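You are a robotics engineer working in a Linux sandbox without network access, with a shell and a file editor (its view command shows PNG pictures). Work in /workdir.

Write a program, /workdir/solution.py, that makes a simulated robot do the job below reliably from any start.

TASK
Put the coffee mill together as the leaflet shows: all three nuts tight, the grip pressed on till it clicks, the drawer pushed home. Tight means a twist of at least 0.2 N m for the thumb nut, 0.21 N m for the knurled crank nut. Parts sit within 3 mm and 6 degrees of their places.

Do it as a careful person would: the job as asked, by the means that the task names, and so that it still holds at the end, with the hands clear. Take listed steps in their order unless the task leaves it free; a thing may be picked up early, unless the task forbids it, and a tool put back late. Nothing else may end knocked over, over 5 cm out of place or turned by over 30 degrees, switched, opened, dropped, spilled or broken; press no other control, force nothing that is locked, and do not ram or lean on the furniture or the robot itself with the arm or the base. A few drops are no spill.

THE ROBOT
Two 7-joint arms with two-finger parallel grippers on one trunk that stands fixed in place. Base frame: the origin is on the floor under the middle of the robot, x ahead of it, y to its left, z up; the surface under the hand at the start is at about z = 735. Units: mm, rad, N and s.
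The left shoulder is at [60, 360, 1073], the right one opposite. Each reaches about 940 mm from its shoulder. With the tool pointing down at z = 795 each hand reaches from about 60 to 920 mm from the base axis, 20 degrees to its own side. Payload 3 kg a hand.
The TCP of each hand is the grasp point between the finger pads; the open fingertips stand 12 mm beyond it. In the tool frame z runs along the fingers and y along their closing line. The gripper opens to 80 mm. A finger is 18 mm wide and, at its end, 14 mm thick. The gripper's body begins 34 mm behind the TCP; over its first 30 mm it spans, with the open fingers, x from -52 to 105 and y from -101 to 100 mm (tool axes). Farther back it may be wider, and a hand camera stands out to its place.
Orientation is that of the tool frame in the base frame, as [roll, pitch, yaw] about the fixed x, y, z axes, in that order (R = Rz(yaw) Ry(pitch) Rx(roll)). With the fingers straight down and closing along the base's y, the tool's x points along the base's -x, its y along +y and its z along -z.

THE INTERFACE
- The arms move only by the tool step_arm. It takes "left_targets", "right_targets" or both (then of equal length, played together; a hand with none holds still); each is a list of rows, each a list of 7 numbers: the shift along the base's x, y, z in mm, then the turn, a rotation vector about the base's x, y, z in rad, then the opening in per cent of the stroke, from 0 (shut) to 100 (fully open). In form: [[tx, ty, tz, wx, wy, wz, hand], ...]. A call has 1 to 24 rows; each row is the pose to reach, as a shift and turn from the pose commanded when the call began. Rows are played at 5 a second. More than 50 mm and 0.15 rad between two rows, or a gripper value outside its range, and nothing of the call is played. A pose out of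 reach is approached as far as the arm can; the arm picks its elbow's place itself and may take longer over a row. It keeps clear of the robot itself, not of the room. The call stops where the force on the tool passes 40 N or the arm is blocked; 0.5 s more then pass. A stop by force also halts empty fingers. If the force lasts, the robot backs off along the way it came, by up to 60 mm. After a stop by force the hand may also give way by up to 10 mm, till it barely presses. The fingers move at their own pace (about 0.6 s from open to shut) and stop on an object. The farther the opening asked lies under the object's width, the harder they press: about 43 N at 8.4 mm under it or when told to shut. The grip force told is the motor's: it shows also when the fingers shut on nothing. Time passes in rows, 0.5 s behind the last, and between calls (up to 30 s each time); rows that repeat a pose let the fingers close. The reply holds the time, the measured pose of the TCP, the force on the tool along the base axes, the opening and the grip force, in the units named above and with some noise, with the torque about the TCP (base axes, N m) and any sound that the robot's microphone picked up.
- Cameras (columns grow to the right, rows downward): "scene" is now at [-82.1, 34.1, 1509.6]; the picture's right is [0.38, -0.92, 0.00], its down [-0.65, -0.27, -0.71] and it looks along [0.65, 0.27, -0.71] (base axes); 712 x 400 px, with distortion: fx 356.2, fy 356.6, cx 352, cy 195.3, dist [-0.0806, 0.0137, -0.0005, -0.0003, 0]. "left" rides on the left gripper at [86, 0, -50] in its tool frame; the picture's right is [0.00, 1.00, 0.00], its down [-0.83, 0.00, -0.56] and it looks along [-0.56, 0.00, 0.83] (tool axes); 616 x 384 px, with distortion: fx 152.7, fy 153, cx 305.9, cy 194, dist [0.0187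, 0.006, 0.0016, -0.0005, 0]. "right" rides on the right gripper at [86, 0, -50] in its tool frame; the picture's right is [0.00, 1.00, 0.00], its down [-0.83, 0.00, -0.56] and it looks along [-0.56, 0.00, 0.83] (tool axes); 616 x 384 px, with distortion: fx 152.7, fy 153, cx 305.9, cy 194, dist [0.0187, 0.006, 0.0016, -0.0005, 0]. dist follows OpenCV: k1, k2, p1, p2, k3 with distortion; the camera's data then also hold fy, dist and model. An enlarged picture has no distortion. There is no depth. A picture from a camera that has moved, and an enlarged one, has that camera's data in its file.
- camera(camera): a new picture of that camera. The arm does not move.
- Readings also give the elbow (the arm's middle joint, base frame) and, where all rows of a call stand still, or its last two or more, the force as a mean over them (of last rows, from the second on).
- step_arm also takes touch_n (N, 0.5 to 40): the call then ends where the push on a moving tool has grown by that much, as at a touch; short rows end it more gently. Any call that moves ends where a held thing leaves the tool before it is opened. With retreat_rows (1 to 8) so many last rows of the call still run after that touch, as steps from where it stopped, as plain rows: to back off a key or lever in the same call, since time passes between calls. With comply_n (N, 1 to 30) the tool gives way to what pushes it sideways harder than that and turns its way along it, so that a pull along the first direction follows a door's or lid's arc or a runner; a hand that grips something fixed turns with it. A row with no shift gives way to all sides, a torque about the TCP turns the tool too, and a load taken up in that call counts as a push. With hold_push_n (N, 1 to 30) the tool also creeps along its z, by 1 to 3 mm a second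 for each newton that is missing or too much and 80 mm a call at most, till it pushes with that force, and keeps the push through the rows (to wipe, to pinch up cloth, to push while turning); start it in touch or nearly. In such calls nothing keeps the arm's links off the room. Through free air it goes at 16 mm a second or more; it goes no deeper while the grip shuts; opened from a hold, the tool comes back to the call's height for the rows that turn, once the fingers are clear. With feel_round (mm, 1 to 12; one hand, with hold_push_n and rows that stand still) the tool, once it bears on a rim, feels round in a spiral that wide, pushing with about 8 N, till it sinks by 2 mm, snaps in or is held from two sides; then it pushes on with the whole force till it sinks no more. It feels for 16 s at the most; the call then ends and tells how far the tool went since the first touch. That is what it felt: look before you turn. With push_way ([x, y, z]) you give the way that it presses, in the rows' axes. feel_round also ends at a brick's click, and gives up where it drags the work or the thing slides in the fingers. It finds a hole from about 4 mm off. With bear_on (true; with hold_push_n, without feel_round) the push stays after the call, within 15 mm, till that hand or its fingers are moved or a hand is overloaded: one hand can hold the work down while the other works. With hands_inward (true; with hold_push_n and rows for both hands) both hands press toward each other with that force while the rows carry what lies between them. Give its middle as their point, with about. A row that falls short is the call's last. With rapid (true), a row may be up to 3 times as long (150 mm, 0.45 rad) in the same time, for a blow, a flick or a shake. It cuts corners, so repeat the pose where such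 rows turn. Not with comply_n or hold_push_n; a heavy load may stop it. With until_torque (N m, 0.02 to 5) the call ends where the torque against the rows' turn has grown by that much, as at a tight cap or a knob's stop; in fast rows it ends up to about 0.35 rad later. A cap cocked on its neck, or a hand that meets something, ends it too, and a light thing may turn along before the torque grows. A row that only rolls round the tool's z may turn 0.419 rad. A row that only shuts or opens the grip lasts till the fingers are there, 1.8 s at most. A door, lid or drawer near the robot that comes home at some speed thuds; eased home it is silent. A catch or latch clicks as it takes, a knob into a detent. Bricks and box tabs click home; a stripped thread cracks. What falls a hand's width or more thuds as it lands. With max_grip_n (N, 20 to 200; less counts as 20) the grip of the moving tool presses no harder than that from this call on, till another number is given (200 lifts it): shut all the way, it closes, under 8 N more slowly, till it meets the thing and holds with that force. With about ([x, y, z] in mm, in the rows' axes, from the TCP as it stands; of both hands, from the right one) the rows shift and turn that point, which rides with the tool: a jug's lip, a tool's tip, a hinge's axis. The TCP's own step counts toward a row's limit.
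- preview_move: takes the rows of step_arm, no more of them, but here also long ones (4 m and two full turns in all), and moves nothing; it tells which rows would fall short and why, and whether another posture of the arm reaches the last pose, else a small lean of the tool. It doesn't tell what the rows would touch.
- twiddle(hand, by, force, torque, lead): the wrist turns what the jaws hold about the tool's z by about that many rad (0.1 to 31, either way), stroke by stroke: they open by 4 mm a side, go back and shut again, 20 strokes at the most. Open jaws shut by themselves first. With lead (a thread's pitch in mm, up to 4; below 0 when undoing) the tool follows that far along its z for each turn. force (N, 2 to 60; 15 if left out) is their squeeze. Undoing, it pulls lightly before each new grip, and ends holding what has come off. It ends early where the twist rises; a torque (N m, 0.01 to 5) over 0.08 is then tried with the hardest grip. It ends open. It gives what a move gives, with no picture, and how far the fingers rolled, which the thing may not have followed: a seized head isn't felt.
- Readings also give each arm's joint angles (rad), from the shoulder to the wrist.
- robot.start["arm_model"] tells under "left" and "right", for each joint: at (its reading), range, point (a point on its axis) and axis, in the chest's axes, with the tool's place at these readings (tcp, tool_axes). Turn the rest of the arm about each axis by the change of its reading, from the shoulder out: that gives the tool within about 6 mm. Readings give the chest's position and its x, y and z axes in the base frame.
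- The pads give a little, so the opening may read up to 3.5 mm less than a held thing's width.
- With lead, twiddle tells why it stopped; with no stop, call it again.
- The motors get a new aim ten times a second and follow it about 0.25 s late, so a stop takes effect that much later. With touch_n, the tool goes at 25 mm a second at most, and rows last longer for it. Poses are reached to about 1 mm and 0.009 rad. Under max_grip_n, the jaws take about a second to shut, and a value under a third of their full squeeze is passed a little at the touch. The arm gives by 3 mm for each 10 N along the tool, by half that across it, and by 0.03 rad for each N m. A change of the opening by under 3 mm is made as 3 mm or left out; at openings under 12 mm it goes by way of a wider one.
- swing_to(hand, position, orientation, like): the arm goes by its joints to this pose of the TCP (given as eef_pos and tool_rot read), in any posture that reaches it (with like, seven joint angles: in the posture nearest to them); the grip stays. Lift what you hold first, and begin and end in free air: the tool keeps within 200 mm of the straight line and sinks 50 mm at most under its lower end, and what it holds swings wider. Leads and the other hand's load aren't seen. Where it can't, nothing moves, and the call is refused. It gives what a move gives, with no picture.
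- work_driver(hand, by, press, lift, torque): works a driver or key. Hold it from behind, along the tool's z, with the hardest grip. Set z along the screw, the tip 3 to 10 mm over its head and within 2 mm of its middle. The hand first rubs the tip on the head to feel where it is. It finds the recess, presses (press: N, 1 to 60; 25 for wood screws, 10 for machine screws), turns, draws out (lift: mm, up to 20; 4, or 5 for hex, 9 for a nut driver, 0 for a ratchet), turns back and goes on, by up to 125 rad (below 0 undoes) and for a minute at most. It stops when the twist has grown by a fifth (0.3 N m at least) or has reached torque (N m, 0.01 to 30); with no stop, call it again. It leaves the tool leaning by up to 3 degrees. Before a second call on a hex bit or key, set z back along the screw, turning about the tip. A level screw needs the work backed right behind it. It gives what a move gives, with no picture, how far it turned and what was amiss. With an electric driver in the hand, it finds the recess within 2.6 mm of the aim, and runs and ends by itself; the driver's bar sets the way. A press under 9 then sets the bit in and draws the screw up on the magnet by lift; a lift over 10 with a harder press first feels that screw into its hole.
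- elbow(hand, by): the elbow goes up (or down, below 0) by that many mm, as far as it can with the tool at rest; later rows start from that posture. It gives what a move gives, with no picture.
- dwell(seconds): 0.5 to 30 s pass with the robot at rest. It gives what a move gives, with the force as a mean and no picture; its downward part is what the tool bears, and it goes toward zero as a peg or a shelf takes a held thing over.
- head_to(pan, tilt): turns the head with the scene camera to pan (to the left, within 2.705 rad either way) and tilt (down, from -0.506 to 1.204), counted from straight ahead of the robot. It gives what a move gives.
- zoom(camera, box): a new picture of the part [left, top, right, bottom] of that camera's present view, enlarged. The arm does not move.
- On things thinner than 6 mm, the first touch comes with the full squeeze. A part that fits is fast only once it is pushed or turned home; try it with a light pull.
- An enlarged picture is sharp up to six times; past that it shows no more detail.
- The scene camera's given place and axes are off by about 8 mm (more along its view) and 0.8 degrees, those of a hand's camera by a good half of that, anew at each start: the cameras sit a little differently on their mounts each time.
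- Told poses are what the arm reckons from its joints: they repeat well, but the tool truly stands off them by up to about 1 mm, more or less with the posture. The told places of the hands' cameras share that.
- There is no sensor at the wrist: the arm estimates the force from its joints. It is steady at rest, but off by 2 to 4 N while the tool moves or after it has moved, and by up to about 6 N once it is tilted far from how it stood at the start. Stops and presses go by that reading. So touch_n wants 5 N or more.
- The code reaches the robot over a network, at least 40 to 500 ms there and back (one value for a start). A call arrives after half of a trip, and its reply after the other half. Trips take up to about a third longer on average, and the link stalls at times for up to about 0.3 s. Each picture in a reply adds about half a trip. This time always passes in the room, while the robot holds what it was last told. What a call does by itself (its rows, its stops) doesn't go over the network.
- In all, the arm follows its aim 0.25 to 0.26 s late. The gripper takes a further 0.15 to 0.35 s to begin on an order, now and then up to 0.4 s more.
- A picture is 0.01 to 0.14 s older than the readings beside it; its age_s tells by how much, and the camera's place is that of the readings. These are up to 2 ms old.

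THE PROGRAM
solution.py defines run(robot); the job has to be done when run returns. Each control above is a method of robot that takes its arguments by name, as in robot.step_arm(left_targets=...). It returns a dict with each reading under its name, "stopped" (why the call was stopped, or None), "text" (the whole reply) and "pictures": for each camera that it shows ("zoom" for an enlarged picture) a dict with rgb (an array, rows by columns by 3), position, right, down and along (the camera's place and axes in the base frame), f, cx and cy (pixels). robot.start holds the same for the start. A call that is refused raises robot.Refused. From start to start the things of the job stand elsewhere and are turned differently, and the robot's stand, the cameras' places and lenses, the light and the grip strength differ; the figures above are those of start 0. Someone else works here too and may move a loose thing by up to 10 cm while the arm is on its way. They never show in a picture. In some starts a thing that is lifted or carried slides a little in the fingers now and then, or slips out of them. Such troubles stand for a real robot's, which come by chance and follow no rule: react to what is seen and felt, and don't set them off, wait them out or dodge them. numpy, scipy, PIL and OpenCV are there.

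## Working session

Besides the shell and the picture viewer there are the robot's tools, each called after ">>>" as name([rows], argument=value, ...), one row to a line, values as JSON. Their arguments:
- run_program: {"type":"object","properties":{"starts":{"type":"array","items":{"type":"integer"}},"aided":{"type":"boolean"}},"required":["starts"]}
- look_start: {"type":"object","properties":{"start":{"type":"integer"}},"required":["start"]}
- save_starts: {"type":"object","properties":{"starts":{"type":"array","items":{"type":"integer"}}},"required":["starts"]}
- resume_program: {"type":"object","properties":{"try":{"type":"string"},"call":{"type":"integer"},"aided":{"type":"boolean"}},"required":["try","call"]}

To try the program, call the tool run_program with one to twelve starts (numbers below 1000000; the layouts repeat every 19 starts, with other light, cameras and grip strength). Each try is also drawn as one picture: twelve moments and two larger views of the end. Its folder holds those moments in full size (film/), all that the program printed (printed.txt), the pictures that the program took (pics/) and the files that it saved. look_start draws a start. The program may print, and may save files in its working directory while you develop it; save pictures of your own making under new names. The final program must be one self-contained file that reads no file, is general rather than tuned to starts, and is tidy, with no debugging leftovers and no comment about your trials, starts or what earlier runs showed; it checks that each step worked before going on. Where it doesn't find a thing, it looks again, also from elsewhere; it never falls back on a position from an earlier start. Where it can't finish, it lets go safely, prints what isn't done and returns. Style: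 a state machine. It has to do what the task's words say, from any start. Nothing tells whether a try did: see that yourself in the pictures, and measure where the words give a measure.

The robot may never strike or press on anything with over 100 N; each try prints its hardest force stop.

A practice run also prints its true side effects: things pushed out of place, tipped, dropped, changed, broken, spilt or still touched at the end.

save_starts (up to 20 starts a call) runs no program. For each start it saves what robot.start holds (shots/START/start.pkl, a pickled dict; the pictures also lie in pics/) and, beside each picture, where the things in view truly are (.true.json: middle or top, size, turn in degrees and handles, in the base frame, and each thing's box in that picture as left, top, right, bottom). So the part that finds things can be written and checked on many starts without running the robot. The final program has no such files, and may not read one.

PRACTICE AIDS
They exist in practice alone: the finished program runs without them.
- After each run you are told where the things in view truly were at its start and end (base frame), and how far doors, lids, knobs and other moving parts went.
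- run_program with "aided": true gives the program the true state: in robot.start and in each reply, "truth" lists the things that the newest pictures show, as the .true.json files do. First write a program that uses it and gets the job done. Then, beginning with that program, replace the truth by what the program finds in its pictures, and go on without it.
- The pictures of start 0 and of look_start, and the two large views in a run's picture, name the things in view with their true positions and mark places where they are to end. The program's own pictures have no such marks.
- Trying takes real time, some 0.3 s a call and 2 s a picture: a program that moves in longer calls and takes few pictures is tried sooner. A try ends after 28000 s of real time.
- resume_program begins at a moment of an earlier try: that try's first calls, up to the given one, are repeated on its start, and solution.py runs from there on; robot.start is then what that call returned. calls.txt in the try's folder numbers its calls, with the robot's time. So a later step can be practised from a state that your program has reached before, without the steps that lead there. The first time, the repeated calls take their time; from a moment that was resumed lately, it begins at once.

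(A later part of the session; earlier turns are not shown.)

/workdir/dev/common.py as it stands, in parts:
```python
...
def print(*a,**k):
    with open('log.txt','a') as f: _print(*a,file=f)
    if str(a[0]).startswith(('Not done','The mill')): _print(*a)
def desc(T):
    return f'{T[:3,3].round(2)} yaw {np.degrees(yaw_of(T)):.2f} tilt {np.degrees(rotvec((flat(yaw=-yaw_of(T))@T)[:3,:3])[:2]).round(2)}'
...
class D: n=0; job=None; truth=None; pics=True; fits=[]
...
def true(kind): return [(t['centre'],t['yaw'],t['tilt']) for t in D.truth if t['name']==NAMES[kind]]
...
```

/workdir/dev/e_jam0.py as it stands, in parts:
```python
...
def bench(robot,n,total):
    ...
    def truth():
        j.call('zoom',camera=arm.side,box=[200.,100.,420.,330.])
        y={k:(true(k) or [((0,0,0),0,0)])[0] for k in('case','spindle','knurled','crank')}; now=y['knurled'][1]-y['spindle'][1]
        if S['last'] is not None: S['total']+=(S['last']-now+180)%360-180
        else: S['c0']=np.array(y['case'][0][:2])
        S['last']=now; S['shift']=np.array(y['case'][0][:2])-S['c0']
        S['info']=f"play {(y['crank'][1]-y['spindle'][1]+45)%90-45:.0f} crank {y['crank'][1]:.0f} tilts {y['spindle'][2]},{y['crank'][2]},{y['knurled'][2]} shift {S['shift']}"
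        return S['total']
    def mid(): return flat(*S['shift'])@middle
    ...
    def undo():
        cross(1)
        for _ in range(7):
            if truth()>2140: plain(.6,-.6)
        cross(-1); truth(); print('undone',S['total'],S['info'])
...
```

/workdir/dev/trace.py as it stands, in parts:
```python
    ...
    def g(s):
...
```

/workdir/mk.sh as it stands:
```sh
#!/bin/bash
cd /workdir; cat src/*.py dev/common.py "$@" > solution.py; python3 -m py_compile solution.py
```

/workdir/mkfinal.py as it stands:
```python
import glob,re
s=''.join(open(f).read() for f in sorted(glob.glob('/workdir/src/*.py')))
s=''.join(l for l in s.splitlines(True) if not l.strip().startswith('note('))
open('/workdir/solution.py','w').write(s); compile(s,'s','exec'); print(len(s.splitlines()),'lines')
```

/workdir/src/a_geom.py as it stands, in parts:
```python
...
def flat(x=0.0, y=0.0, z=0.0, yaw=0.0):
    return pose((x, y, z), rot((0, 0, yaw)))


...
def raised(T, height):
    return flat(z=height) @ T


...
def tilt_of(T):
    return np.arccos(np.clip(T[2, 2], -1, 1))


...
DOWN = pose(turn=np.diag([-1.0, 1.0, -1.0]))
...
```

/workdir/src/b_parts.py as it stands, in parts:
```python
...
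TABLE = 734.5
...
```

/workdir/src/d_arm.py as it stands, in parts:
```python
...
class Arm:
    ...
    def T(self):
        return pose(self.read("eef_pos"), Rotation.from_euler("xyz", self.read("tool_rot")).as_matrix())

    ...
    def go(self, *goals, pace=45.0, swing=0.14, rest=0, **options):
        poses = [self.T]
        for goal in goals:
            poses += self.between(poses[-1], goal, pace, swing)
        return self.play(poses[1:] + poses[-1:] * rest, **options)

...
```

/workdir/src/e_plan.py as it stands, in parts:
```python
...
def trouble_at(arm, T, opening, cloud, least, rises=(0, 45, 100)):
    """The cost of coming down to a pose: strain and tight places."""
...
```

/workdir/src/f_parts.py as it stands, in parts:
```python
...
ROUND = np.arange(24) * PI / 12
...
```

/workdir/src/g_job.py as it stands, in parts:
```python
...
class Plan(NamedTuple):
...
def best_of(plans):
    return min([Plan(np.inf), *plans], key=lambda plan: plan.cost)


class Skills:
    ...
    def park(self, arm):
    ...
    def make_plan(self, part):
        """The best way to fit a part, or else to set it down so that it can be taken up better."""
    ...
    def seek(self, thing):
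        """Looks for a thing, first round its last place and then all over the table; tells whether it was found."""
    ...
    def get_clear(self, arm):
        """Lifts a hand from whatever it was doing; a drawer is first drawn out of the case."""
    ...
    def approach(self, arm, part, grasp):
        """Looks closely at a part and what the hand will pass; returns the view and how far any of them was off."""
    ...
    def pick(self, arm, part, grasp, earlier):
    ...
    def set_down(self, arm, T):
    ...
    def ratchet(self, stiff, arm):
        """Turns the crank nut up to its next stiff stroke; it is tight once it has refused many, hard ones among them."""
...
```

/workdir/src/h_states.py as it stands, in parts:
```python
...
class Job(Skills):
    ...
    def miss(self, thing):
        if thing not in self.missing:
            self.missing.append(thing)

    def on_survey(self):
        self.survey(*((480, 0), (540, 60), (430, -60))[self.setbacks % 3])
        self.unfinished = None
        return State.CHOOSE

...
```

```bash
cd /workdir; cat src/f_parts.py; cat > dev/e_edge.py <<'E'
def run(robot):
    j=Job(robot); D.job=j
    j.on_survey(); print('TOP',j.top)
    for name,dx in (('thumb1',-3),('grip',-1)):
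        part=j.part=j.things[name]; home=part.T
        def take():
            for _ in range(3):
                cloud=j.cloud(part)
                p=best_of(Plan(trouble_at(a,part.T@g.T,g.width+15,cloud,3)+tilt_of(part.T@g.T@DOWN),a,g) for a in j.arms for g in part.handling.grasps)
                j.plan=p
                view,off=j.approach(p.arm,part,p.grasp)
                if off<=4: break
            j.pick(p.arm,part,p.grasp,view); return p.arm
        arm=take(); cloud=j.cloud()
        goals=[flat(j.top[0,0]+dx,y,TABLE,yaw) for y in np.arange(-100,700,60) for yaw in ROUND[::3]]
        p=best_of(Plan(trouble_at(arm,raised(T,3)@inv(part.held),arm.width+14,cloud,20)+abs(T[1,3]-home[1,3])/200,arm,goal=T) for T in goals)
        j.set_down(arm,p.goal); print('PUT',desc(p.goal))
        part.T=flat(90,40)@part.T; j.miss(part); j.get_clear(arm)
        ok=j.seek(part); print('SEEK',ok,desc(part.T),true(part.kind))
        if ok:
            j.missing.remove(part); print('PLAN',j.make_plan(part).cost)
            arm=take(); j.set_down(arm,home); print('BACK',true(part.kind))
    for a in j.arms: j.park(a)
E
./mk.sh dev/trace.py dev/e_edge.py
```

```text
# ---------------------------------------------------------------- how each part is handled

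def hold(x=0.0, y=0.0, z=0.0, yaw=0.0, pitch=0.0, roll=0.0):
    """A pose of the hand in a part's frame; the camera looks along `yaw`, and `pitch` lifts it."""
    return flat(x, y, z, yaw) @ pose(turn=rot((roll, 0, 0)) @ rot((0, pitch, 0))) @ DOWN


class Grasp(NamedTuple):
    T: np.ndarray
    width: float


class Handling(NamedTuple):
    grasps: list    # those with which the part can be fitted
    carries: list   # further ones, only to move it on the table
    turns: tuple    # the yaws at which it fits its seat
    rise: float     # this far over its seat it is clear of the mill
    drop: float     # this far over its seat it is guided, and may be let go
    deep: float     # the hand takes it down to this far over its seat


ROUND = np.arange(24) * PI / 12
ALONG, ACROSS = (0, PI), (-PI / 2, PI / 2)
PITCHES = (0, -0.45, 0.45, 0.8)


def grasps(width, places, yaws, pitches=(0,)):
    return [Grasp(hold(*place, yaw, pitch), width) for place, yaw, pitch in product(places, yaws, pitches)]


HANDLING = dict(
    ring=Handling(grasps(42, [(0, 0, 21)], ROUND[abs(np.cos(ROUND)) > 0.7]),
                  grasps(42, [(0, 0, 27)], ROUND, PITCHES), ALONG, 19, 9, 6.5),
    spindle=Handling(grasps(11.5, [(0, 0, 90)], ROUND), [], ROUND[::6], 44, 3.5, -1),
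    hopper=Handling([Grasp(flat(yaw=yaw) @ hold(0, side * 42.6, 44.5, 0, 0.5, -side * 0.35), 4.5)
                     for yaw in ROUND for side in (-1, 1)], [], ROUND, 105, 4, 1),
    bridge=Handling(grasps(21.4, [(0, 0, 15)], ALONG),
                    grasps(21.4, [(x, 0, 15) for x in (-37, 0, 37)], ALONG, PITCHES), ALONG, 60, 14, 7.5),
    thumb=Handling(grasps(26.3, [(0, 0, 16)], ROUND), grasps(26.3, [(0, 0, 16)], ROUND, PITCHES[1:]), ROUND, 15, 7.5, 4.5),
    crank=Handling(grasps(22, [(0, 0, 14.5)], [0]),
                   grasps(22, [(0, 0, 15)], ALONG, PITCHES) + grasps(13, [(x, 0, 15) for x in (30, 60)], ALONG, PITCHES)
                   + grasps(7, [(CRANK_ARM, 0, 26)], ROUND[::2], PITCHES), (0,), 29, 4.5, 0.5),
    knurled=Handling(grasps(29.2, [(0, 0, 16)], ROUND), grasps(29.2, [(0, 0, 16)], ROUND, PITCHES[1:]), ROUND, 18, 10.5, 7),
    grip=Handling(grasps(31.4, [(0, 0, 26)], ROUND, PITCHES[:3]), grasps(31.4, [(0, 0, 24)], ROUND, PITCHES[3:]), ROUND, 23, 14, 10),
    drawer=Handling(grasps(56.6, [(0, 12, 30)], [PI / 2], (-0.2, -0.35)) + grasps(56.6, [(0, 12, 30)], [-PI / 2], (0.55, 0.65, 0.8)),
                    grasps(56.6, [(0, 12, 30), (0, 35, 30)], ACROSS, PITCHES)
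                    + grasps(3, [(-26.8, 30, 33), (26.8, 30, 33)], ACROSS, PITCHES[:3])
                    + grasps(3.4, [(0, 89.7, 33)], ALONG, PITCHES[:3]), (0,), 0, 0, 0))

# Where along its axis a round part that has tipped over is gripped, and its width there.
WAISTS = dict(ring=((29,), 42), spindle=((38, 62, 84), 11.5), hopper=((4,), 58), thumb=((16,), 26.3),
              knurled=((16,), 29.2), grip=((24,), 31))

# The leaflet's steps in their order: each part's name, what it sits on, and where.
STEPS = dict(ring=("case", flat(z=66.5)),
             spindle=("case", flat(z=62)),
             hopper=("case", flat(z=DECK)),
             bridge=("case", flat(z=SHOULDER)),
             thumb1=("case", flat(-POST_X, 0, SHOULDER + 10)),
             thumb2=("case", flat(POST_X, 0, SHOULDER + 10)),
             crank=("spindle", flat(z=94.5)),
             knurled=("spindle", flat(z=106.4)),
             grip=("crank", flat(CRANK_ARM, 0, 9)),
             drawer=("case", flat(0, -WALL, FLOOR)))
# How far the heading of a part is varied where it catches on its way down.
SWAY = dict(ring=0.006, bridge=0.008, crank=0.04)
DRAWER_CLEAR, DRAWER_HELD = 108.0, 58.0
KNOB = (0, -28.6, 20.6)
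PLINTH = Box(*SHAPES["case"].ends.T)


class Thing:
    def __init__(self, name, T):
        self.name, self.kind, self.T = name, kind_of(name), T
        self.shape, self.handling = SHAPES[self.kind], HANDLING.get(self.kind)
        self.radius = np.linalg.norm(np.ptp(self.shape.ends, axis=0)) / 2
        self.held = self.width = self.share = None
        self.on_mill = self.done = name == "case"
        self.sighted = False

    @property
    def middle(self):
        return middle_of(self.shape, self.T)

    @property
    def cloud(self):
        return apply(self.T, self.shape.skin)

    def set_on_table(self, tilted):
        """The thing's pose with its middle over the origin, at the table's height."""
        turn = pose(turn=self.T[:3, :3] if tilted else None)
        return grounded(self.shape, turn @ pose(-self.shape.ends.mean(0)), TABLE)

    def turning_grasps(self):
        """Grasps of a tipped part about whose level closing line the hand can turn it up."""
        (heights, width), axis = WAISTS.get(self.kind, ((), 0)), self.T[:3, 2]
        yaws = ROUND[::2] if axis[2] < -0.7 else np.arctan2(axis[1], axis[0]) + np.array(ALONG)
        if self.kind == "hopper" and axis[2] > -0.7:
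            return []
        if self.kind == "crank" and abs(axis[2]) < 0.3:
            pin = apply(self.T, (CRANK_ARM, 0, 20))
            return [Grasp(inv(self.T) @ hold(*pin[:2], TABLE + 14, yaw), 8) for yaw in yaws]
        points = np.maximum(self.T[:3, 3] + np.outer(heights, axis), (-np.inf, -np.inf, TABLE + 17))
        return [Grasp(inv(self.T) @ hold(*point, yaw, pitch), width) for point, yaw, pitch in product(points, yaws, PITCHES)]
```

>>> run_program(starts=[64,212], aided=true)

```text
start 64: the program crashed; ended at 153 s after 71 calls; force stops 0; side effects: cmill nut1 is still touched; picture: runs/068_start64/film.png
truly, at the start (base frame, mm): coffee mill case middle [626.0, 369.0, 808.0], turned 5.0 degrees; ring burr middle [582.0, 848.0, 748.0], turned -116.0 degrees; burr spindle middle [675.0, 582.0, 804.0], turned -123.0 degrees; brass mill hopper middle [539.0, 672.0, 757.0], turned 14.0 degrees; bearing bridge middle [430.0, 696.0, 740.0], turned 113.0 degrees; mill crank middle [443.0, 137.0, 748.0], turned 84.0 degrees; wooden mill drawer middle [794.0, 136.0, 754.0], turned -54.0 degrees; thumb nut middle [786.0, 331.0, 742.0], turned 143.0 degrees; thumb nut middle [510.0, 230.0, 742.0], turned -20.0 degrees; knurled crank nut middle [536.0, 104.0, 745.0], turned -125.0 degrees; crank grip middle [553.0, 45.0, 752.0], turned -4.0 degrees; table up button middle [345.0, -10.0, 692.0], slid to -0.0 (shut 0.0, open 2.0); table down button middle [345.0, -53.0, 692.0], slid to -0.0 (shut 0.0, open 2.0); spindle block middle [675.0, 582.0, 742.0], turned -123.0 degrees
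truly, at the end (base frame, mm): coffee mill case middle [626.0, 369.0, 808.0], turned 5.0 degrees; ring burr middle [582.0, 848.0, 748.0], turned -116.0 degrees; burr spindle middle [675.0, 582.0, 804.0], turned -123.0 degrees; brass mill hopper middle [539.0, 672.0, 757.0], turned 14.0 degrees; bearing bridge middle [430.0, 696.0, 740.0], turned 113.0 degrees; mill crank middle [443.0, 137.0, 748.0], turned 84.0 degrees; wooden mill drawer middle [794.0, 136.0, 754.0], turned -54.0 degrees; thumb nut middle [550.0, 280.0, 901.0], turned -119.0 degrees; thumb nut middle [510.0, 230.0, 742.0], turned -20.0 degrees; knurled crank nut middle [536.0, 104.0, 745.0], turned -125.0 degrees; crank grip middle [553.0, 45.0, 752.0], turned -4.0 degrees; sit-stand table top middle [696.0, 395.0, 688.0], slid to -0.0 (shut 0.0, open 400.0); spindle block middle [675.0, 582.0, 742.0], turned -123.0 degrees; table up button middle [345.0, -10.0, 692.0], slid to -0.0 (shut 0.0, open 2.0); table down button middle [345.0, -53.0, 692.0], slid to -0.0 (shut 0.0, open 2.0)
truly, parts that move: table up button slides from 0 (shut) to 2 (open) mm: -0 at the start, -0 to -0 on the way, -0 at the end; table down button slides from 0 (shut) to 2 (open) mm: -0 at the start, -0 to -0 on the way, -0 at the end; sit-stand table top slides from 0 (shut) to 400 (open) mm: -0 at the start, -0 to -0 on the way, -0 at the end
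Traceback (most recent call last):
  File "solution.py", line 2298, in run
    arm=take(); j.set_down(arm,home); print('BACK',true(part.kind))
                ~~~~~~~~~~^^^^^^^^^^
  File "solution.py", line 1703, in set_down
    self.travel(arm, raised(T @ inv(part.held), 25))
    ~~~~~~~~~~~^^^^^^^^^^^^^^^^^^^^^^^^^^^^^^^^^^^^^
  File "solution.py", line 1210, in travel
    arm.move(*route(arm, goal, self.cloud()), within=20)
    ~~~~~~~~^^^^^^^^^^^^^^^^^^^^^^^^^^^^^^^^^^^^^^^^^^^^
  File "solution.py", line 880, in move
    raise Trouble(f"the {self.side} arm did not arrive ({stop or 'it fell short'})")
<run_path>.Trouble: the right arm did not arrive (it fell short)

start 212: the program ran to its end; ended at 254 s after 125 calls; force stops 0; side effects: none; picture: runs/068_start212/film.png
truly, at the start (base frame, mm): coffee mill case middle [768.0, 334.0, 808.0], turned -124.0 degrees; ring burr middle [488.0, 385.0, 748.0], turned -129.0 degrees; burr spindle middle [577.0, 527.0, 804.0], turned -79.0 degrees; brass mill hopper middle [558.0, 753.0, 757.0], turned -146.0 degrees; bearing bridge middle [690.0, 681.0, 740.0], turned -56.0 degrees; mill crank middle [580.0, 101.0, 748.0], turned -61.0 degrees; wooden mill drawer middle [720.0, 148.0, 754.0], turned 125.0 degrees; thumb nut middle [546.0, 261.0, 742.0], turned 162.0 degrees; thumb nut middle [751.0, -8.0, 742.0], turned -94.0 degrees; knurled crank nut middle [493.0, 245.0, 745.0], turned 175.0 degrees; crank grip middle [463.0, 44.0, 752.0], turned -156.0 degrees; table up button middle [345.0, -10.0, 692.0], slid to -0.0 (shut 0.0, open 2.0); table down button middle [345.0, -53.0, 692.0], slid to -0.0 (shut 0.0, open 2.0); spindle block middle [577.0, 527.0, 742.0], turned -79.0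 degrees
truly, at the end (base frame, mm): coffee mill case middle [768.0, 334.0, 808.0], turned -124.0 degrees; ring burr middle [488.0, 385.0, 748.0], turned -129.0 degrees; burr spindle middle [577.0, 527.0, 804.0], turned -79.0 degrees; brass mill hopper middle [558.0, 753.0, 757.0], turned -146.0 degrees; bearing bridge middle [690.0, 681.0, 740.0], turned -56.0 degrees; mill crank middle [580.0, 101.0, 748.0], turned -61.0 degrees; wooden mill drawer middle [720.0, 148.0, 754.0], turned 125.0 degrees; thumb nut middle [546.0, 261.0, 742.0], turned 118.0 degrees; thumb nut middle [751.0, -8.0, 742.0], turned -94.0 degrees; knurled crank nut middle [401.0, 208.0, 745.0], turned 177.0 degrees; crank grip middle [462.0, 44.0, 752.0], turned -156.0 degrees
truly, parts that move: table up button slides from 0 (shut) to 2 (open) mm: -0 at the start, -0 to -0 on the way, -0 at the end; table down button slides from 0 (shut) to 2 (open) mm: -0 at the start, -0 to -0 on the way, -0 at the end; sit-stand table top slides from 0 (shut) to 400 (open) mm: -0 at the start, -0 to -0 on the way, -0 at the end
```

```bash
cd /workdir; for s in 64 212; do echo == $s; grep -v " fit \|recognise\|confirm " runs/068_start$s/log.txt | cut -c1-220; done
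```

```text
== 64
>>> on_survey None t 0.0 w None call 0
   [27] find case 0.74 True [626.25 370.14 734.23] yaw 4.86 tilt [-0.01  0.  ]
   [27] find leaflet 0.59 True [750.77 717.59 734.66] yaw -90.55 tilt [-0.02 -0.01]
   [27] find hopper 0.84 True [539.17 672.71 734.7 ] yaw -0.01 tilt [-0.02 -0.04]
   [27] find bridge 0.82 True [429.97 697.05 734.46] yaw 112.79 tilt [-0.02 -0.  ]
   [27] find ring 0.72 True [582.61 852.09 734.49] yaw 63.81 tilt [-0.   -0.01]
   [27] find stand 0.67 True [676.95 583.56 734.55] yaw 56.98 tilt [0.04 0.01]
   [27] find drawer 0.67 True [768.65 116.99 734.48] yaw -54.25 tilt [-0.01  0.01]
   [27] find crank 0.65 True [438.87  97.4  734.52] yaw 83.79 tilt [ 0. -0.]
   [27] find knurled 0.77 True [537.14 105.05 734.5 ] yaw -0.00 tilt [ 0. -0.]
   [27] find grip 0.76 True [553.86  45.42 734.47] yaw 0.00 tilt [-0.  0.]
   [27] find thumb 0.74 True [786.52 332.56 734.48] yaw 0.00 tilt [ 0. -0.]
   [27] find thumb 0.67 True [511.46 230.47 734.5 ] yaw 0.00 tilt [0. 0.]
   FOUND case [626.25 370.14 734.23] yaw 4.86 tilt [-0.01  0.  ] False
   FOUND leaflet [750.77 717.59 734.66] yaw -90.55 tilt [-0.02 -0.01] False
   FOUND block [676.95 583.56 734.55] yaw 56.98 tilt [0.04 0.01] False
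   FOUND ring [582.61 852.09 734.49] yaw 63.81 tilt [-0.   -0.01] False
   FOUND spindle [676.95 583.56 748.55] yaw 56.98 tilt [0.04 0.01] False
   FOUND hopper [539.17 672.71 734.7 ] yaw -0.01 tilt [-0.02 -0.04] False
   FOUND bridge [429.97 697.05 734.46] yaw 112.79 tilt [-0.02 -0.  ] False
   FOUND thumb1 [786.52 332.56 734.48] yaw 0.00 tilt [ 0. -0.] False
   FOUND thumb2 [511.46 230.47 734.5 ] yaw 0.00 tilt [0. 0.] False
   FOUND crank [438.87  97.4  734.52] yaw 83.79 tilt [ 0. -0.] False
   FOUND knurled [537.14 105.05 734.5 ] yaw -0.00 tilt [ 0. -0.] False
   FOUND grip [553.86  45.42 734.47] yaw 0.00 tilt [-0.  0.] False
   FOUND drawer [768.65 116.99 734.48] yaw -54.25 tilt [-0.01  0.01] False
TOP [[ 364. -212.]
 [ 364. 1014.]
 [ 948. 1014.]
 [ 948. -212.]]
   ! 43 step_arm ["stopped in row 6 (left hand): TOUCH"]
PUT [361.  260.  734.5] yaw 90.00 tilt [0. 0.]
   SPOT 52 thumb1 [451. 300.] TRUE [([360.0, 259.0, 742.0], -120.0, 0), ([510.0, 230.0, 742.0], -20.0, 0)]
   CONFIRM [57] thumb 0.60 lean 0 [361. 259. 743.]
   SPOTTED True [361.2  259.37 735.09] yaw 0.21 tilt [ 0. -0.] [361.2  259.36 742.59]
SEEK True [361.2  259.37 735.09] yaw 0.21 tilt [ 0. -0.] [([360.0, 259.0, 742.0], -120.0, 0), ([510.0, 230.0, 742.0], -20.0, 0)]
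PLAN 1.3567851325213163
   ! 59 elbow ['right hand out of reach, approached as far as the arm can: row 1']
   ! 71 step_arm ['right hand out of reach, approached as far as the arm can: row 8 (row 8: the arm is stretched; short by 28.0 mm and 0.0 rad)']
== 212
>>> on_survey None t 0.0 w None call 0
   [27] find case 0.67 True [767.82 334.03 734.45] yaw 56.31 tilt [-0.01 -0.05]
   [27] find leaflet 0.56 True [787.77 683.58 734.48] yaw -93.32 tilt [-0. -0.]
   [27] find hopper 0.91 True [558.95 753.02 734.69] yaw -0.01 tilt [-0.   -0.06]
   [27] find bridge 0.85 True [690.54 682.34 734.5 ] yaw 124.10 tilt [ 0.01 -0.  ]
   [27] find ring 0.76 True [488.07 384.67 734.48] yaw 50.92 tilt [-0.01 -0.01]
   [27] find stand 0.70 True [577.53 527.06 734.37] yaw 10.82 tilt [-0.02 -0.01]
   [27] find drawer 0.69 True [745.83 165.85 734.38] yaw 125.47 tilt [ 0.01 -0.03]
   [27] find crank 0.69 True [561.03 135.33 734.51] yaw -61.28 tilt [-0. -0.]
   [27] find thumb 0.83 True [545.51 260.22 734.49] yaw 0.00 tilt [ 0. -0.]
   [27] find thumb 0.77 True [750.35  -8.93 734.49] yaw 0.00 tilt [0. 0.]
   [27] find knurled 0.76 True [493.44 245.1  734.51] yaw -0.00 tilt [-0. -0.]
   [27] find grip 0.75 True [462.9   43.82 734.49] yaw 0.00 tilt [0. 0.]
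   FOUND case [767.82 334.03 734.45] yaw -123.69 tilt [0.01 0.05] False
   FOUND leaflet [787.77 683.58 734.48] yaw -93.32 tilt [-0. -0.] False
   FOUND block [577.53 527.06 734.37] yaw 10.82 tilt [-0.02 -0.01] False
   FOUND ring [488.07 384.67 734.48] yaw 50.92 tilt [-0.01 -0.01] False
   FOUND spindle [577.53 527.06 748.37] yaw 10.82 tilt [-0.02 -0.01] False
   FOUND hopper [558.95 753.02 734.69] yaw -0.01 tilt [-0.   -0.06] False
   FOUND bridge [690.54 682.34 734.5 ] yaw 124.10 tilt [ 0.01 -0.  ] False
   FOUND thumb1 [545.51 260.22 734.49] yaw 0.00 tilt [ 0. -0.] False
   FOUND thumb2 [750.35  -8.93 734.49] yaw 0.00 tilt [0. 0.] False
   FOUND crank [561.03 135.33 734.51] yaw -61.28 tilt [-0. -0.] False
   FOUND knurled [493.44 245.1  734.51] yaw -0.00 tilt [-0. -0.] False
   FOUND grip [462.9   43.82 734.49] yaw 0.00 tilt [0. 0.] False
   FOUND drawer [745.83 165.85 734.38] yaw 125.47 tilt [ 0.01 -0.03] False
TOP [[ 360. -210.]
 [ 360. 1004.]
 [ 930. 1004.]
 [ 930. -210.]]
   ! 42 step_arm ["stopped in row 6 (left hand): TOUCH"]
PUT [357.  200.  734.5] yaw -45.00 tilt [0. 0.]
   SPOT 51 thumb1 [447. 240.] TRUE [([358.0, 200.0, 742.0], 118.0, 0), ([751.0, -8.0, 742.0], -94.0, 0)]
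   CONFIRM [56] thumb 0.66 lean 0 [358. 199. 742.]
   SPOTTED True [358.11 199.24 734.73] yaw 0.43 tilt [-0.01  0.01] [358.12 199.25 742.23]
SEEK True [358.11 199.24 734.73] yaw 0.43 tilt [-0.01  0.01] [([358.0, 200.0, 742.0], 118.0, 0), ([751.0, -8.0, 742.0], -94.0, 0)]
PLAN 1.4695612633097617
   ! 59 elbow ['right hand out of reach, approached as far as the arm can: row 1']
BACK [([546.0, 261.0, 742.0], 118.0, 0), ([751.0, -8.0, 742.0], -94.0, 0)]
PUT [359.   20.  734.5] yaw 0.00 tilt [0. 0.]
   SPOT 101 grip [449.  60.] TRUE [([359.0, 20.0, 752.0], -156.0, 0)]
   CONFIRM [106] grip 0.68 lean 0 [359.  20. 751.]
   SPOTTED True [359.24  19.82 734.29] yaw -0.07 tilt [-0.01 -0.01] [359.24  19.82 751.39]
SEEK True [359.24  19.82 734.29] yaw -0.07 tilt [-0.01 -0.01] [([359.0, 20.0, 752.0], -156.0, 0)]
PLAN 0.001027436337842478
   ! 121 step_arm ["stopped in row 6 (right hand): TOUCH"]
BACK [([462.0, 44.0, 752.0], -156.0, 0)]
```

```bash
cd /workdir; cat > dev/e_rat.py <<'E'
def run(robot):
    bench(robot,69,2161); t0=time.time()
    for cycle in range(2):
        stiff=[]; arm.opening=41.2
        for r in range(36):
            arm.go(raised(mid(),8),mid())
            tight=j.ratchet(stiff,arm); print('ROUND',r,tight,stiff[-1:],truth(),S['info'])
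            if tight: break
        if cycle==0: undo()
    arm.go(mid()); arm.go(raised(arm.T,40),pace=12)
E
./mk.sh dev/e_jam0.py dev/e_rat.py
```

```text
(no output)
```

>>> resume_program(try="063_start69", call=512, aided=true)

```text
start 69: the program ran to its end; ended at 1335 s after 203 calls; force stops 0; side effects: cmill crank is still touched; picture: runs/069_start69/film.png
truly, at the start (base frame, mm): coffee mill case middle [642.0, 372.0, 808.0], turned -39.0 degrees; ring burr middle [466.0, 427.0, 748.0], turned 26.0 degrees; burr spindle middle [565.0, 532.0, 804.0], turned -90.0 degrees; brass mill hopper middle [683.0, 698.0, 757.0], turned 73.0 degrees; bearing bridge middle [493.0, 704.0, 740.0], turned 134.0 degrees; mill crank middle [503.0, 116.0, 748.0], turned 149.0 degrees; wooden mill drawer middle [721.0, 132.0, 754.0], turned 106.0 degrees; thumb nut middle [500.0, 9.0, 742.0], turned 15.0 degrees; thumb nut middle [483.0, -81.0, 742.0], turned 148.0 degrees; knurled crank nut middle [565.0, 207.0, 745.0], turned -123.0 degrees; crank grip middle [593.0, 86.0, 752.0], turned -61.0 degrees; spindle block middle [565.0, 532.0, 742.0], turned -90.0 degrees; table up button middle [395.0, -60.0, 692.0], slid to -0.0 (shut 0.0, open 2.0); table down button middle [395.0, -103.0, 692.0], slid to -0.0 (shut 0.0, open 2.0)
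truly, at the end (base frame, mm): coffee mill case middle [643.0, 372.0, 808.0], turned -39.0 degrees; ring burr middle [643.0, 372.0, 814.0], turned -39.0 degrees; burr spindle middle [642.0, 372.0, 852.0], turned 136.0 degrees; brass mill hopper middle [643.0, 373.0, 837.0], turned 1.0 degrees; bearing bridge middle [642.0, 373.0, 866.0], turned 140.0 degrees; mill crank middle [625.0, 336.0, 904.0], turned -116.0 degrees; wooden mill drawer middle [721.0, 132.0, 754.0], turned 106.0 degrees; thumb nut middle [596.0, 410.0, 878.0], turned 85.0 degrees; thumb nut middle [689.0, 334.0, 878.0], turned 157.0 degrees; knurled crank nut middle [642.0, 371.0, 913.0], turned 179.0 degrees; sit-stand table top middle [746.0, 345.0, 688.0], slid to -0.0 (shut 0.0, open 400.0); spindle block middle [565.0, 532.0, 742.0], turned -90.0 degrees; coffee mill leaflet middle [903.0, 535.0, 868.0], turned -97.0 degrees
truly, parts that move: table up button slides from 0 (shut) to 2 (open) mm: -0 at the start, -0 to -0 on the way, -0 at the end; table down button slides from 0 (shut) to 2 (open) mm: -0 at the start, -0 to -0 on the way, -0 at the end; sit-stand table top slides from 0 (shut) to 400 (open) mm: -0 at the start, -0 to -0 on the way, -0 at the end
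```

```bash
cd /workdir; sed 's/ F \[.*\] \(True\|False\) .*/ \1/' runs/069_start69/log.txt | cut -c1-150 | sed 's/np.True_/T/g;s/np.False_/F/g' | awk '/step/{printf "%s/%s/%s ", $3,$5,$9; next} {print}' | cut -c1-260
```

```text
[1]  t 1104.7 [643.3 371.9 918.9] yaw -128.38 tilt [-0.26  0.29] F [-0.3 -2.  -1. ] M [0.13, 0.12, 0.16] w 41.0 0.0
[1]  t 1104.7 [585.6 300.6 912.7] yaw 51.61 tilt [ -0.15 -52.37] F [-1.8 -2.6 13.6] M [-0.01, -0.15, -0.07] w 0.0 30.3
play -1 crank -117 tilts 1,1,1 shift [0. 0.]
0.20/0.30/28.9 ROUND 0 False [(True, T)] 2163.0 play -1 crank -117 tilts 1,1,1 shift [0. 0.]
0.17/0.42/28.6 ROUND 1 False [(True, T)] 2163.0 play -1 crank -117 tilts 1,1,1 shift [0. 0.]
0.14/0.40/28.4 0.14/0.36/28.9 ROUND 2 False [(True, T)] 2163.0 play -1 crank -117 tilts 1,1,1 shift [0. 0.]
0.20/0.42/28.6 ROUND 3 False [(True, T)] 2163.0 play 0 crank -117 tilts 1,1,1 shift [0. 0.]
0.17/0.34/28.6 ROUND 4 False [(True, T)] 2163.0 play 0 crank -117 tilts 1,1,1 shift [0. 0.]
0.14/0.33/28.4 0.14/0.31/28.9 ROUND 5 False [(True, T)] 2163.0 play 0 crank -117 tilts 1,1,1 shift [0. 0.]
0.20/0.42/28.9 ROUND 6 False [(True, T)] 2163.0 play 0 crank -117 tilts 1,1,1 shift [0. 0.]
0.17/0.35/28.6 ROUND 7 False [(True, T)] 2163.0 play 0 crank -117 tilts 1,1,1 shift [0. 0.]
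0.14/0.37/28.4 0.14/0.36/28.9 ROUND 8 False [(True, T)] 2163.0 play 0 crank -117 tilts 1,1,1 shift [0. 0.]
0.20/0.37/28.9 ROUND 9 True [(True, T)] 2163.0 play 0 crank -117 tilts 1,1,1 shift [0. 0.]
undone 2116.0 play -8 crank -99 tilts 1,1,1 shift [0. 0.]
0.20/-0.01/28.1 0.50/0.01/28.1 0.50/0.22/28.1 ROUND 0 False [(F, F)] 2160.0 play 0 crank -114 tilts 1,1,1 shift [0. 0.]
0.17/0.26/28.4 0.17/0.38/28.4 0.17/0.45/28.9 ROUND 1 False [(True, T)] 2163.0 play 15 crank -114 tilts 0,0,0 shift [0. 0.]
0.14/0.07/28.4 0.14/0.35/28.1 0.14/0.58/28.1 0.14/0.47/28.9 ROUND 2 False [(True, T)] 2163.0 play 17 crank -114 tilts 1,1,1 shift [0. 0.]
0.20/0.09/28.1 0.20/0.61/28.1 0.20/0.45/28.9 ROUND 3 False [(True, T)] 2163.0 play 17 crank -114 tilts 0,0,0 shift [0. 0.]
0.17/0.09/28.4 0.17/0.50/28.1 0.17/0.56/28.9 ROUND 4 False [(True, T)] 2163.0 play 17 crank -114 tilts 0,1,1 shift [0. 0.]
0.14/0.16/28.6 0.14/0.32/28.1 0.14/0.59/28.1 0.14/0.42/28.9 ROUND 5 False [(True, T)] 2163.0 play 17 crank -114 tilts 0,0,0 shift [0. 0.]
0.20/0.14/28.1 0.20/0.61/28.1 0.20/0.51/29.2 ROUND 6 False [(True, T)] 2163.0 play 17 crank -116 tilts 1,1,1 shift [0. 0.]
0.17/0.16/28.6 0.17/0.40/28.1 0.17/0.54/28.6 ROUND 7 False [(True, T)] 2163.0 play 17 crank -116 tilts 1,1,1 shift [0. 0.]
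0.14/0.14/28.6 0.14/0.23/28.1 0.14/0.50/28.1 0.14/0.45/28.9 ROUND 8 False [(True, T)] 2163.0 play 17 crank -116 tilts 1,1,1 shift [0. 0.]
0.20/0.04/28.4 0.20/0.42/28.1 0.20/0.34/28.9 ROUND 9 False [(True, T)] 2163.0 play 17 crank -117 tilts 1,1,1 shift [0. 0.]
0.17/0.14/28.6 0.17/0.33/28.1 0.17/0.49/28.6 ROUND 10 True [(True, T)] 2162.0 play 18 crank -116 tilts 1,1,1 shift [1. 0.]
```

```bash
cd /workdir; python3 mkfinal.py; cp solution.py final_v3.py; cp -r src src_old10; diff final_v2.py final_v3.py; python3 -m pyflakes solution.py 2>/dev/null; grep -n "note(\|truth\|open(" solution.py; head -30 solution.py
```

```text
2130 lines
595,597c595,598
<     def clutter(self, count):
<         """The places with the most edges that no known thing explains."""
<         density = cv2.GaussianBlur(np.linalg.norm(self.field(8), axis=2) * self.allowed, (0, 0), 5)
---
>     def clutter(self, count, rim=False):
>         """The places with the most edges that no known thing explains; on the table's rim only slanting edges count."""
>         edges = np.where(rim, 1.6 * abs(self.field(8)[..., 1]), np.linalg.norm(self.field(8), axis=2))
>         density = cv2.GaussianBlur(edges * self.allowed, (0, 0), 5)
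1419,1421c1420,1422
<         middle = camera[1, 3] + camera[1, 2] * (TABLE - camera[2, 3]) / camera[2, 2]
<         main, other = self.arms if middle > 0 else self.arms[::-1]
<         stations, wides = [], []
---
>         gaze = camera[1, 3] + camera[1, 2] * (TABLE - camera[2, 3]) / camera[2, 2]
>         main, other = self.arms if gaze > 0 else self.arms[::-1]
>         middle, stations, wides = main.sign * np.clip(abs(gaze), 180, 370), [], []
1481c1482,1483
<         chart.allowed = inside_by(self.top, chart.cells) > 12
---
>         inside = inside_by(self.top, chart.cells)
>         chart.allowed = inside > -10
1485,1486c1487,1488
<         spots = chart.clutter(6) + [middle_of(part.shape, T) * (1, 1, 0) + (0, 0, TABLE)
<                                     for T in chart.guesses("stand" if part.kind == "spindle" else part.kind, 2)]
---
>         guesses = chart.guesses("stand" if part.kind == "spindle" else part.kind, 2)
>         spots = chart.clutter(6, inside < 12) + [middle_of(part.shape, T) * (1, 1, 0) + (0, 0, TABLE) for T in guesses]
1791c1793
<     def stroke(self, arm, middle):
---
>     def stroke(self, arm, middle, stiff_ones):
1803c1805,1806
<             step = min(left, 0.5 if twists and max(twists) < STIFF_TWIST else 0.2)
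---
>             easy = twists and max(twists) < STIFF_TWIST and not stiff_ones
>             step = min(left, 0.5 if easy else 0.2 - 0.03 * (stiff_ones % 3))
1812,1813c1815,1816
<     def ratchet(self, refusals, arm):
<         """Turns the crank nut up to its next stiff stroke; it is tight once it has refused many hard ones."""
---
>     def ratchet(self, stiff, arm):
>         """Turns the crank nut up to its next stiff stroke; it is tight once it has refused many, hard ones among them."""
1816c1819
<             twist, refused = self.stroke(arm, middle)
---
>             twist, refused = self.stroke(arm, middle, len(stiff))
1818c1821
<                 refusals.append(refused and twist > CRANK_TWIST)
---
>                 stiff.append((refused, refused and twist > CRANK_TWIST))
1820c1823
<             refusals.clear()
---
>             stiff.clear()
1822c1825,1826
<         return sum(refusals) >= REFUSALS
---
>         refusals, hard = np.sum([(0, 0), *stiff], 0)
>         return hard >= 4 and refusals + hard >= 2 * REFUSALS
"""Puts the coffee mill together in the leaflet's order.

The parts are found and measured by fitting their outlines to the hand cameras' pictures. A state machine
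(`Job`, at the end) fetches, fits, fastens and checks one part after the other, and looks again for any
part that was moved or has left the fingers. Lengths are in mm, poses are 4 x 4 matrices in the base frame.
"""
from contextlib import suppress
from enum import Enum, auto
from functools import cached_property, partial
from itertools import product
from typing import NamedTuple

import cv2
import numpy as np
from numpy.linalg import inv
from scipy.spatial import ConvexHull, cKDTree
from scipy.spatial.transform import Rotation

PI = np.pi


class Trouble(Exception):
    """A step did not go as meant."""


# ---------------------------------------------------------------- poses

def rot(vector):
    return Rotation.from_rotvec(vector).as_matrix()
```

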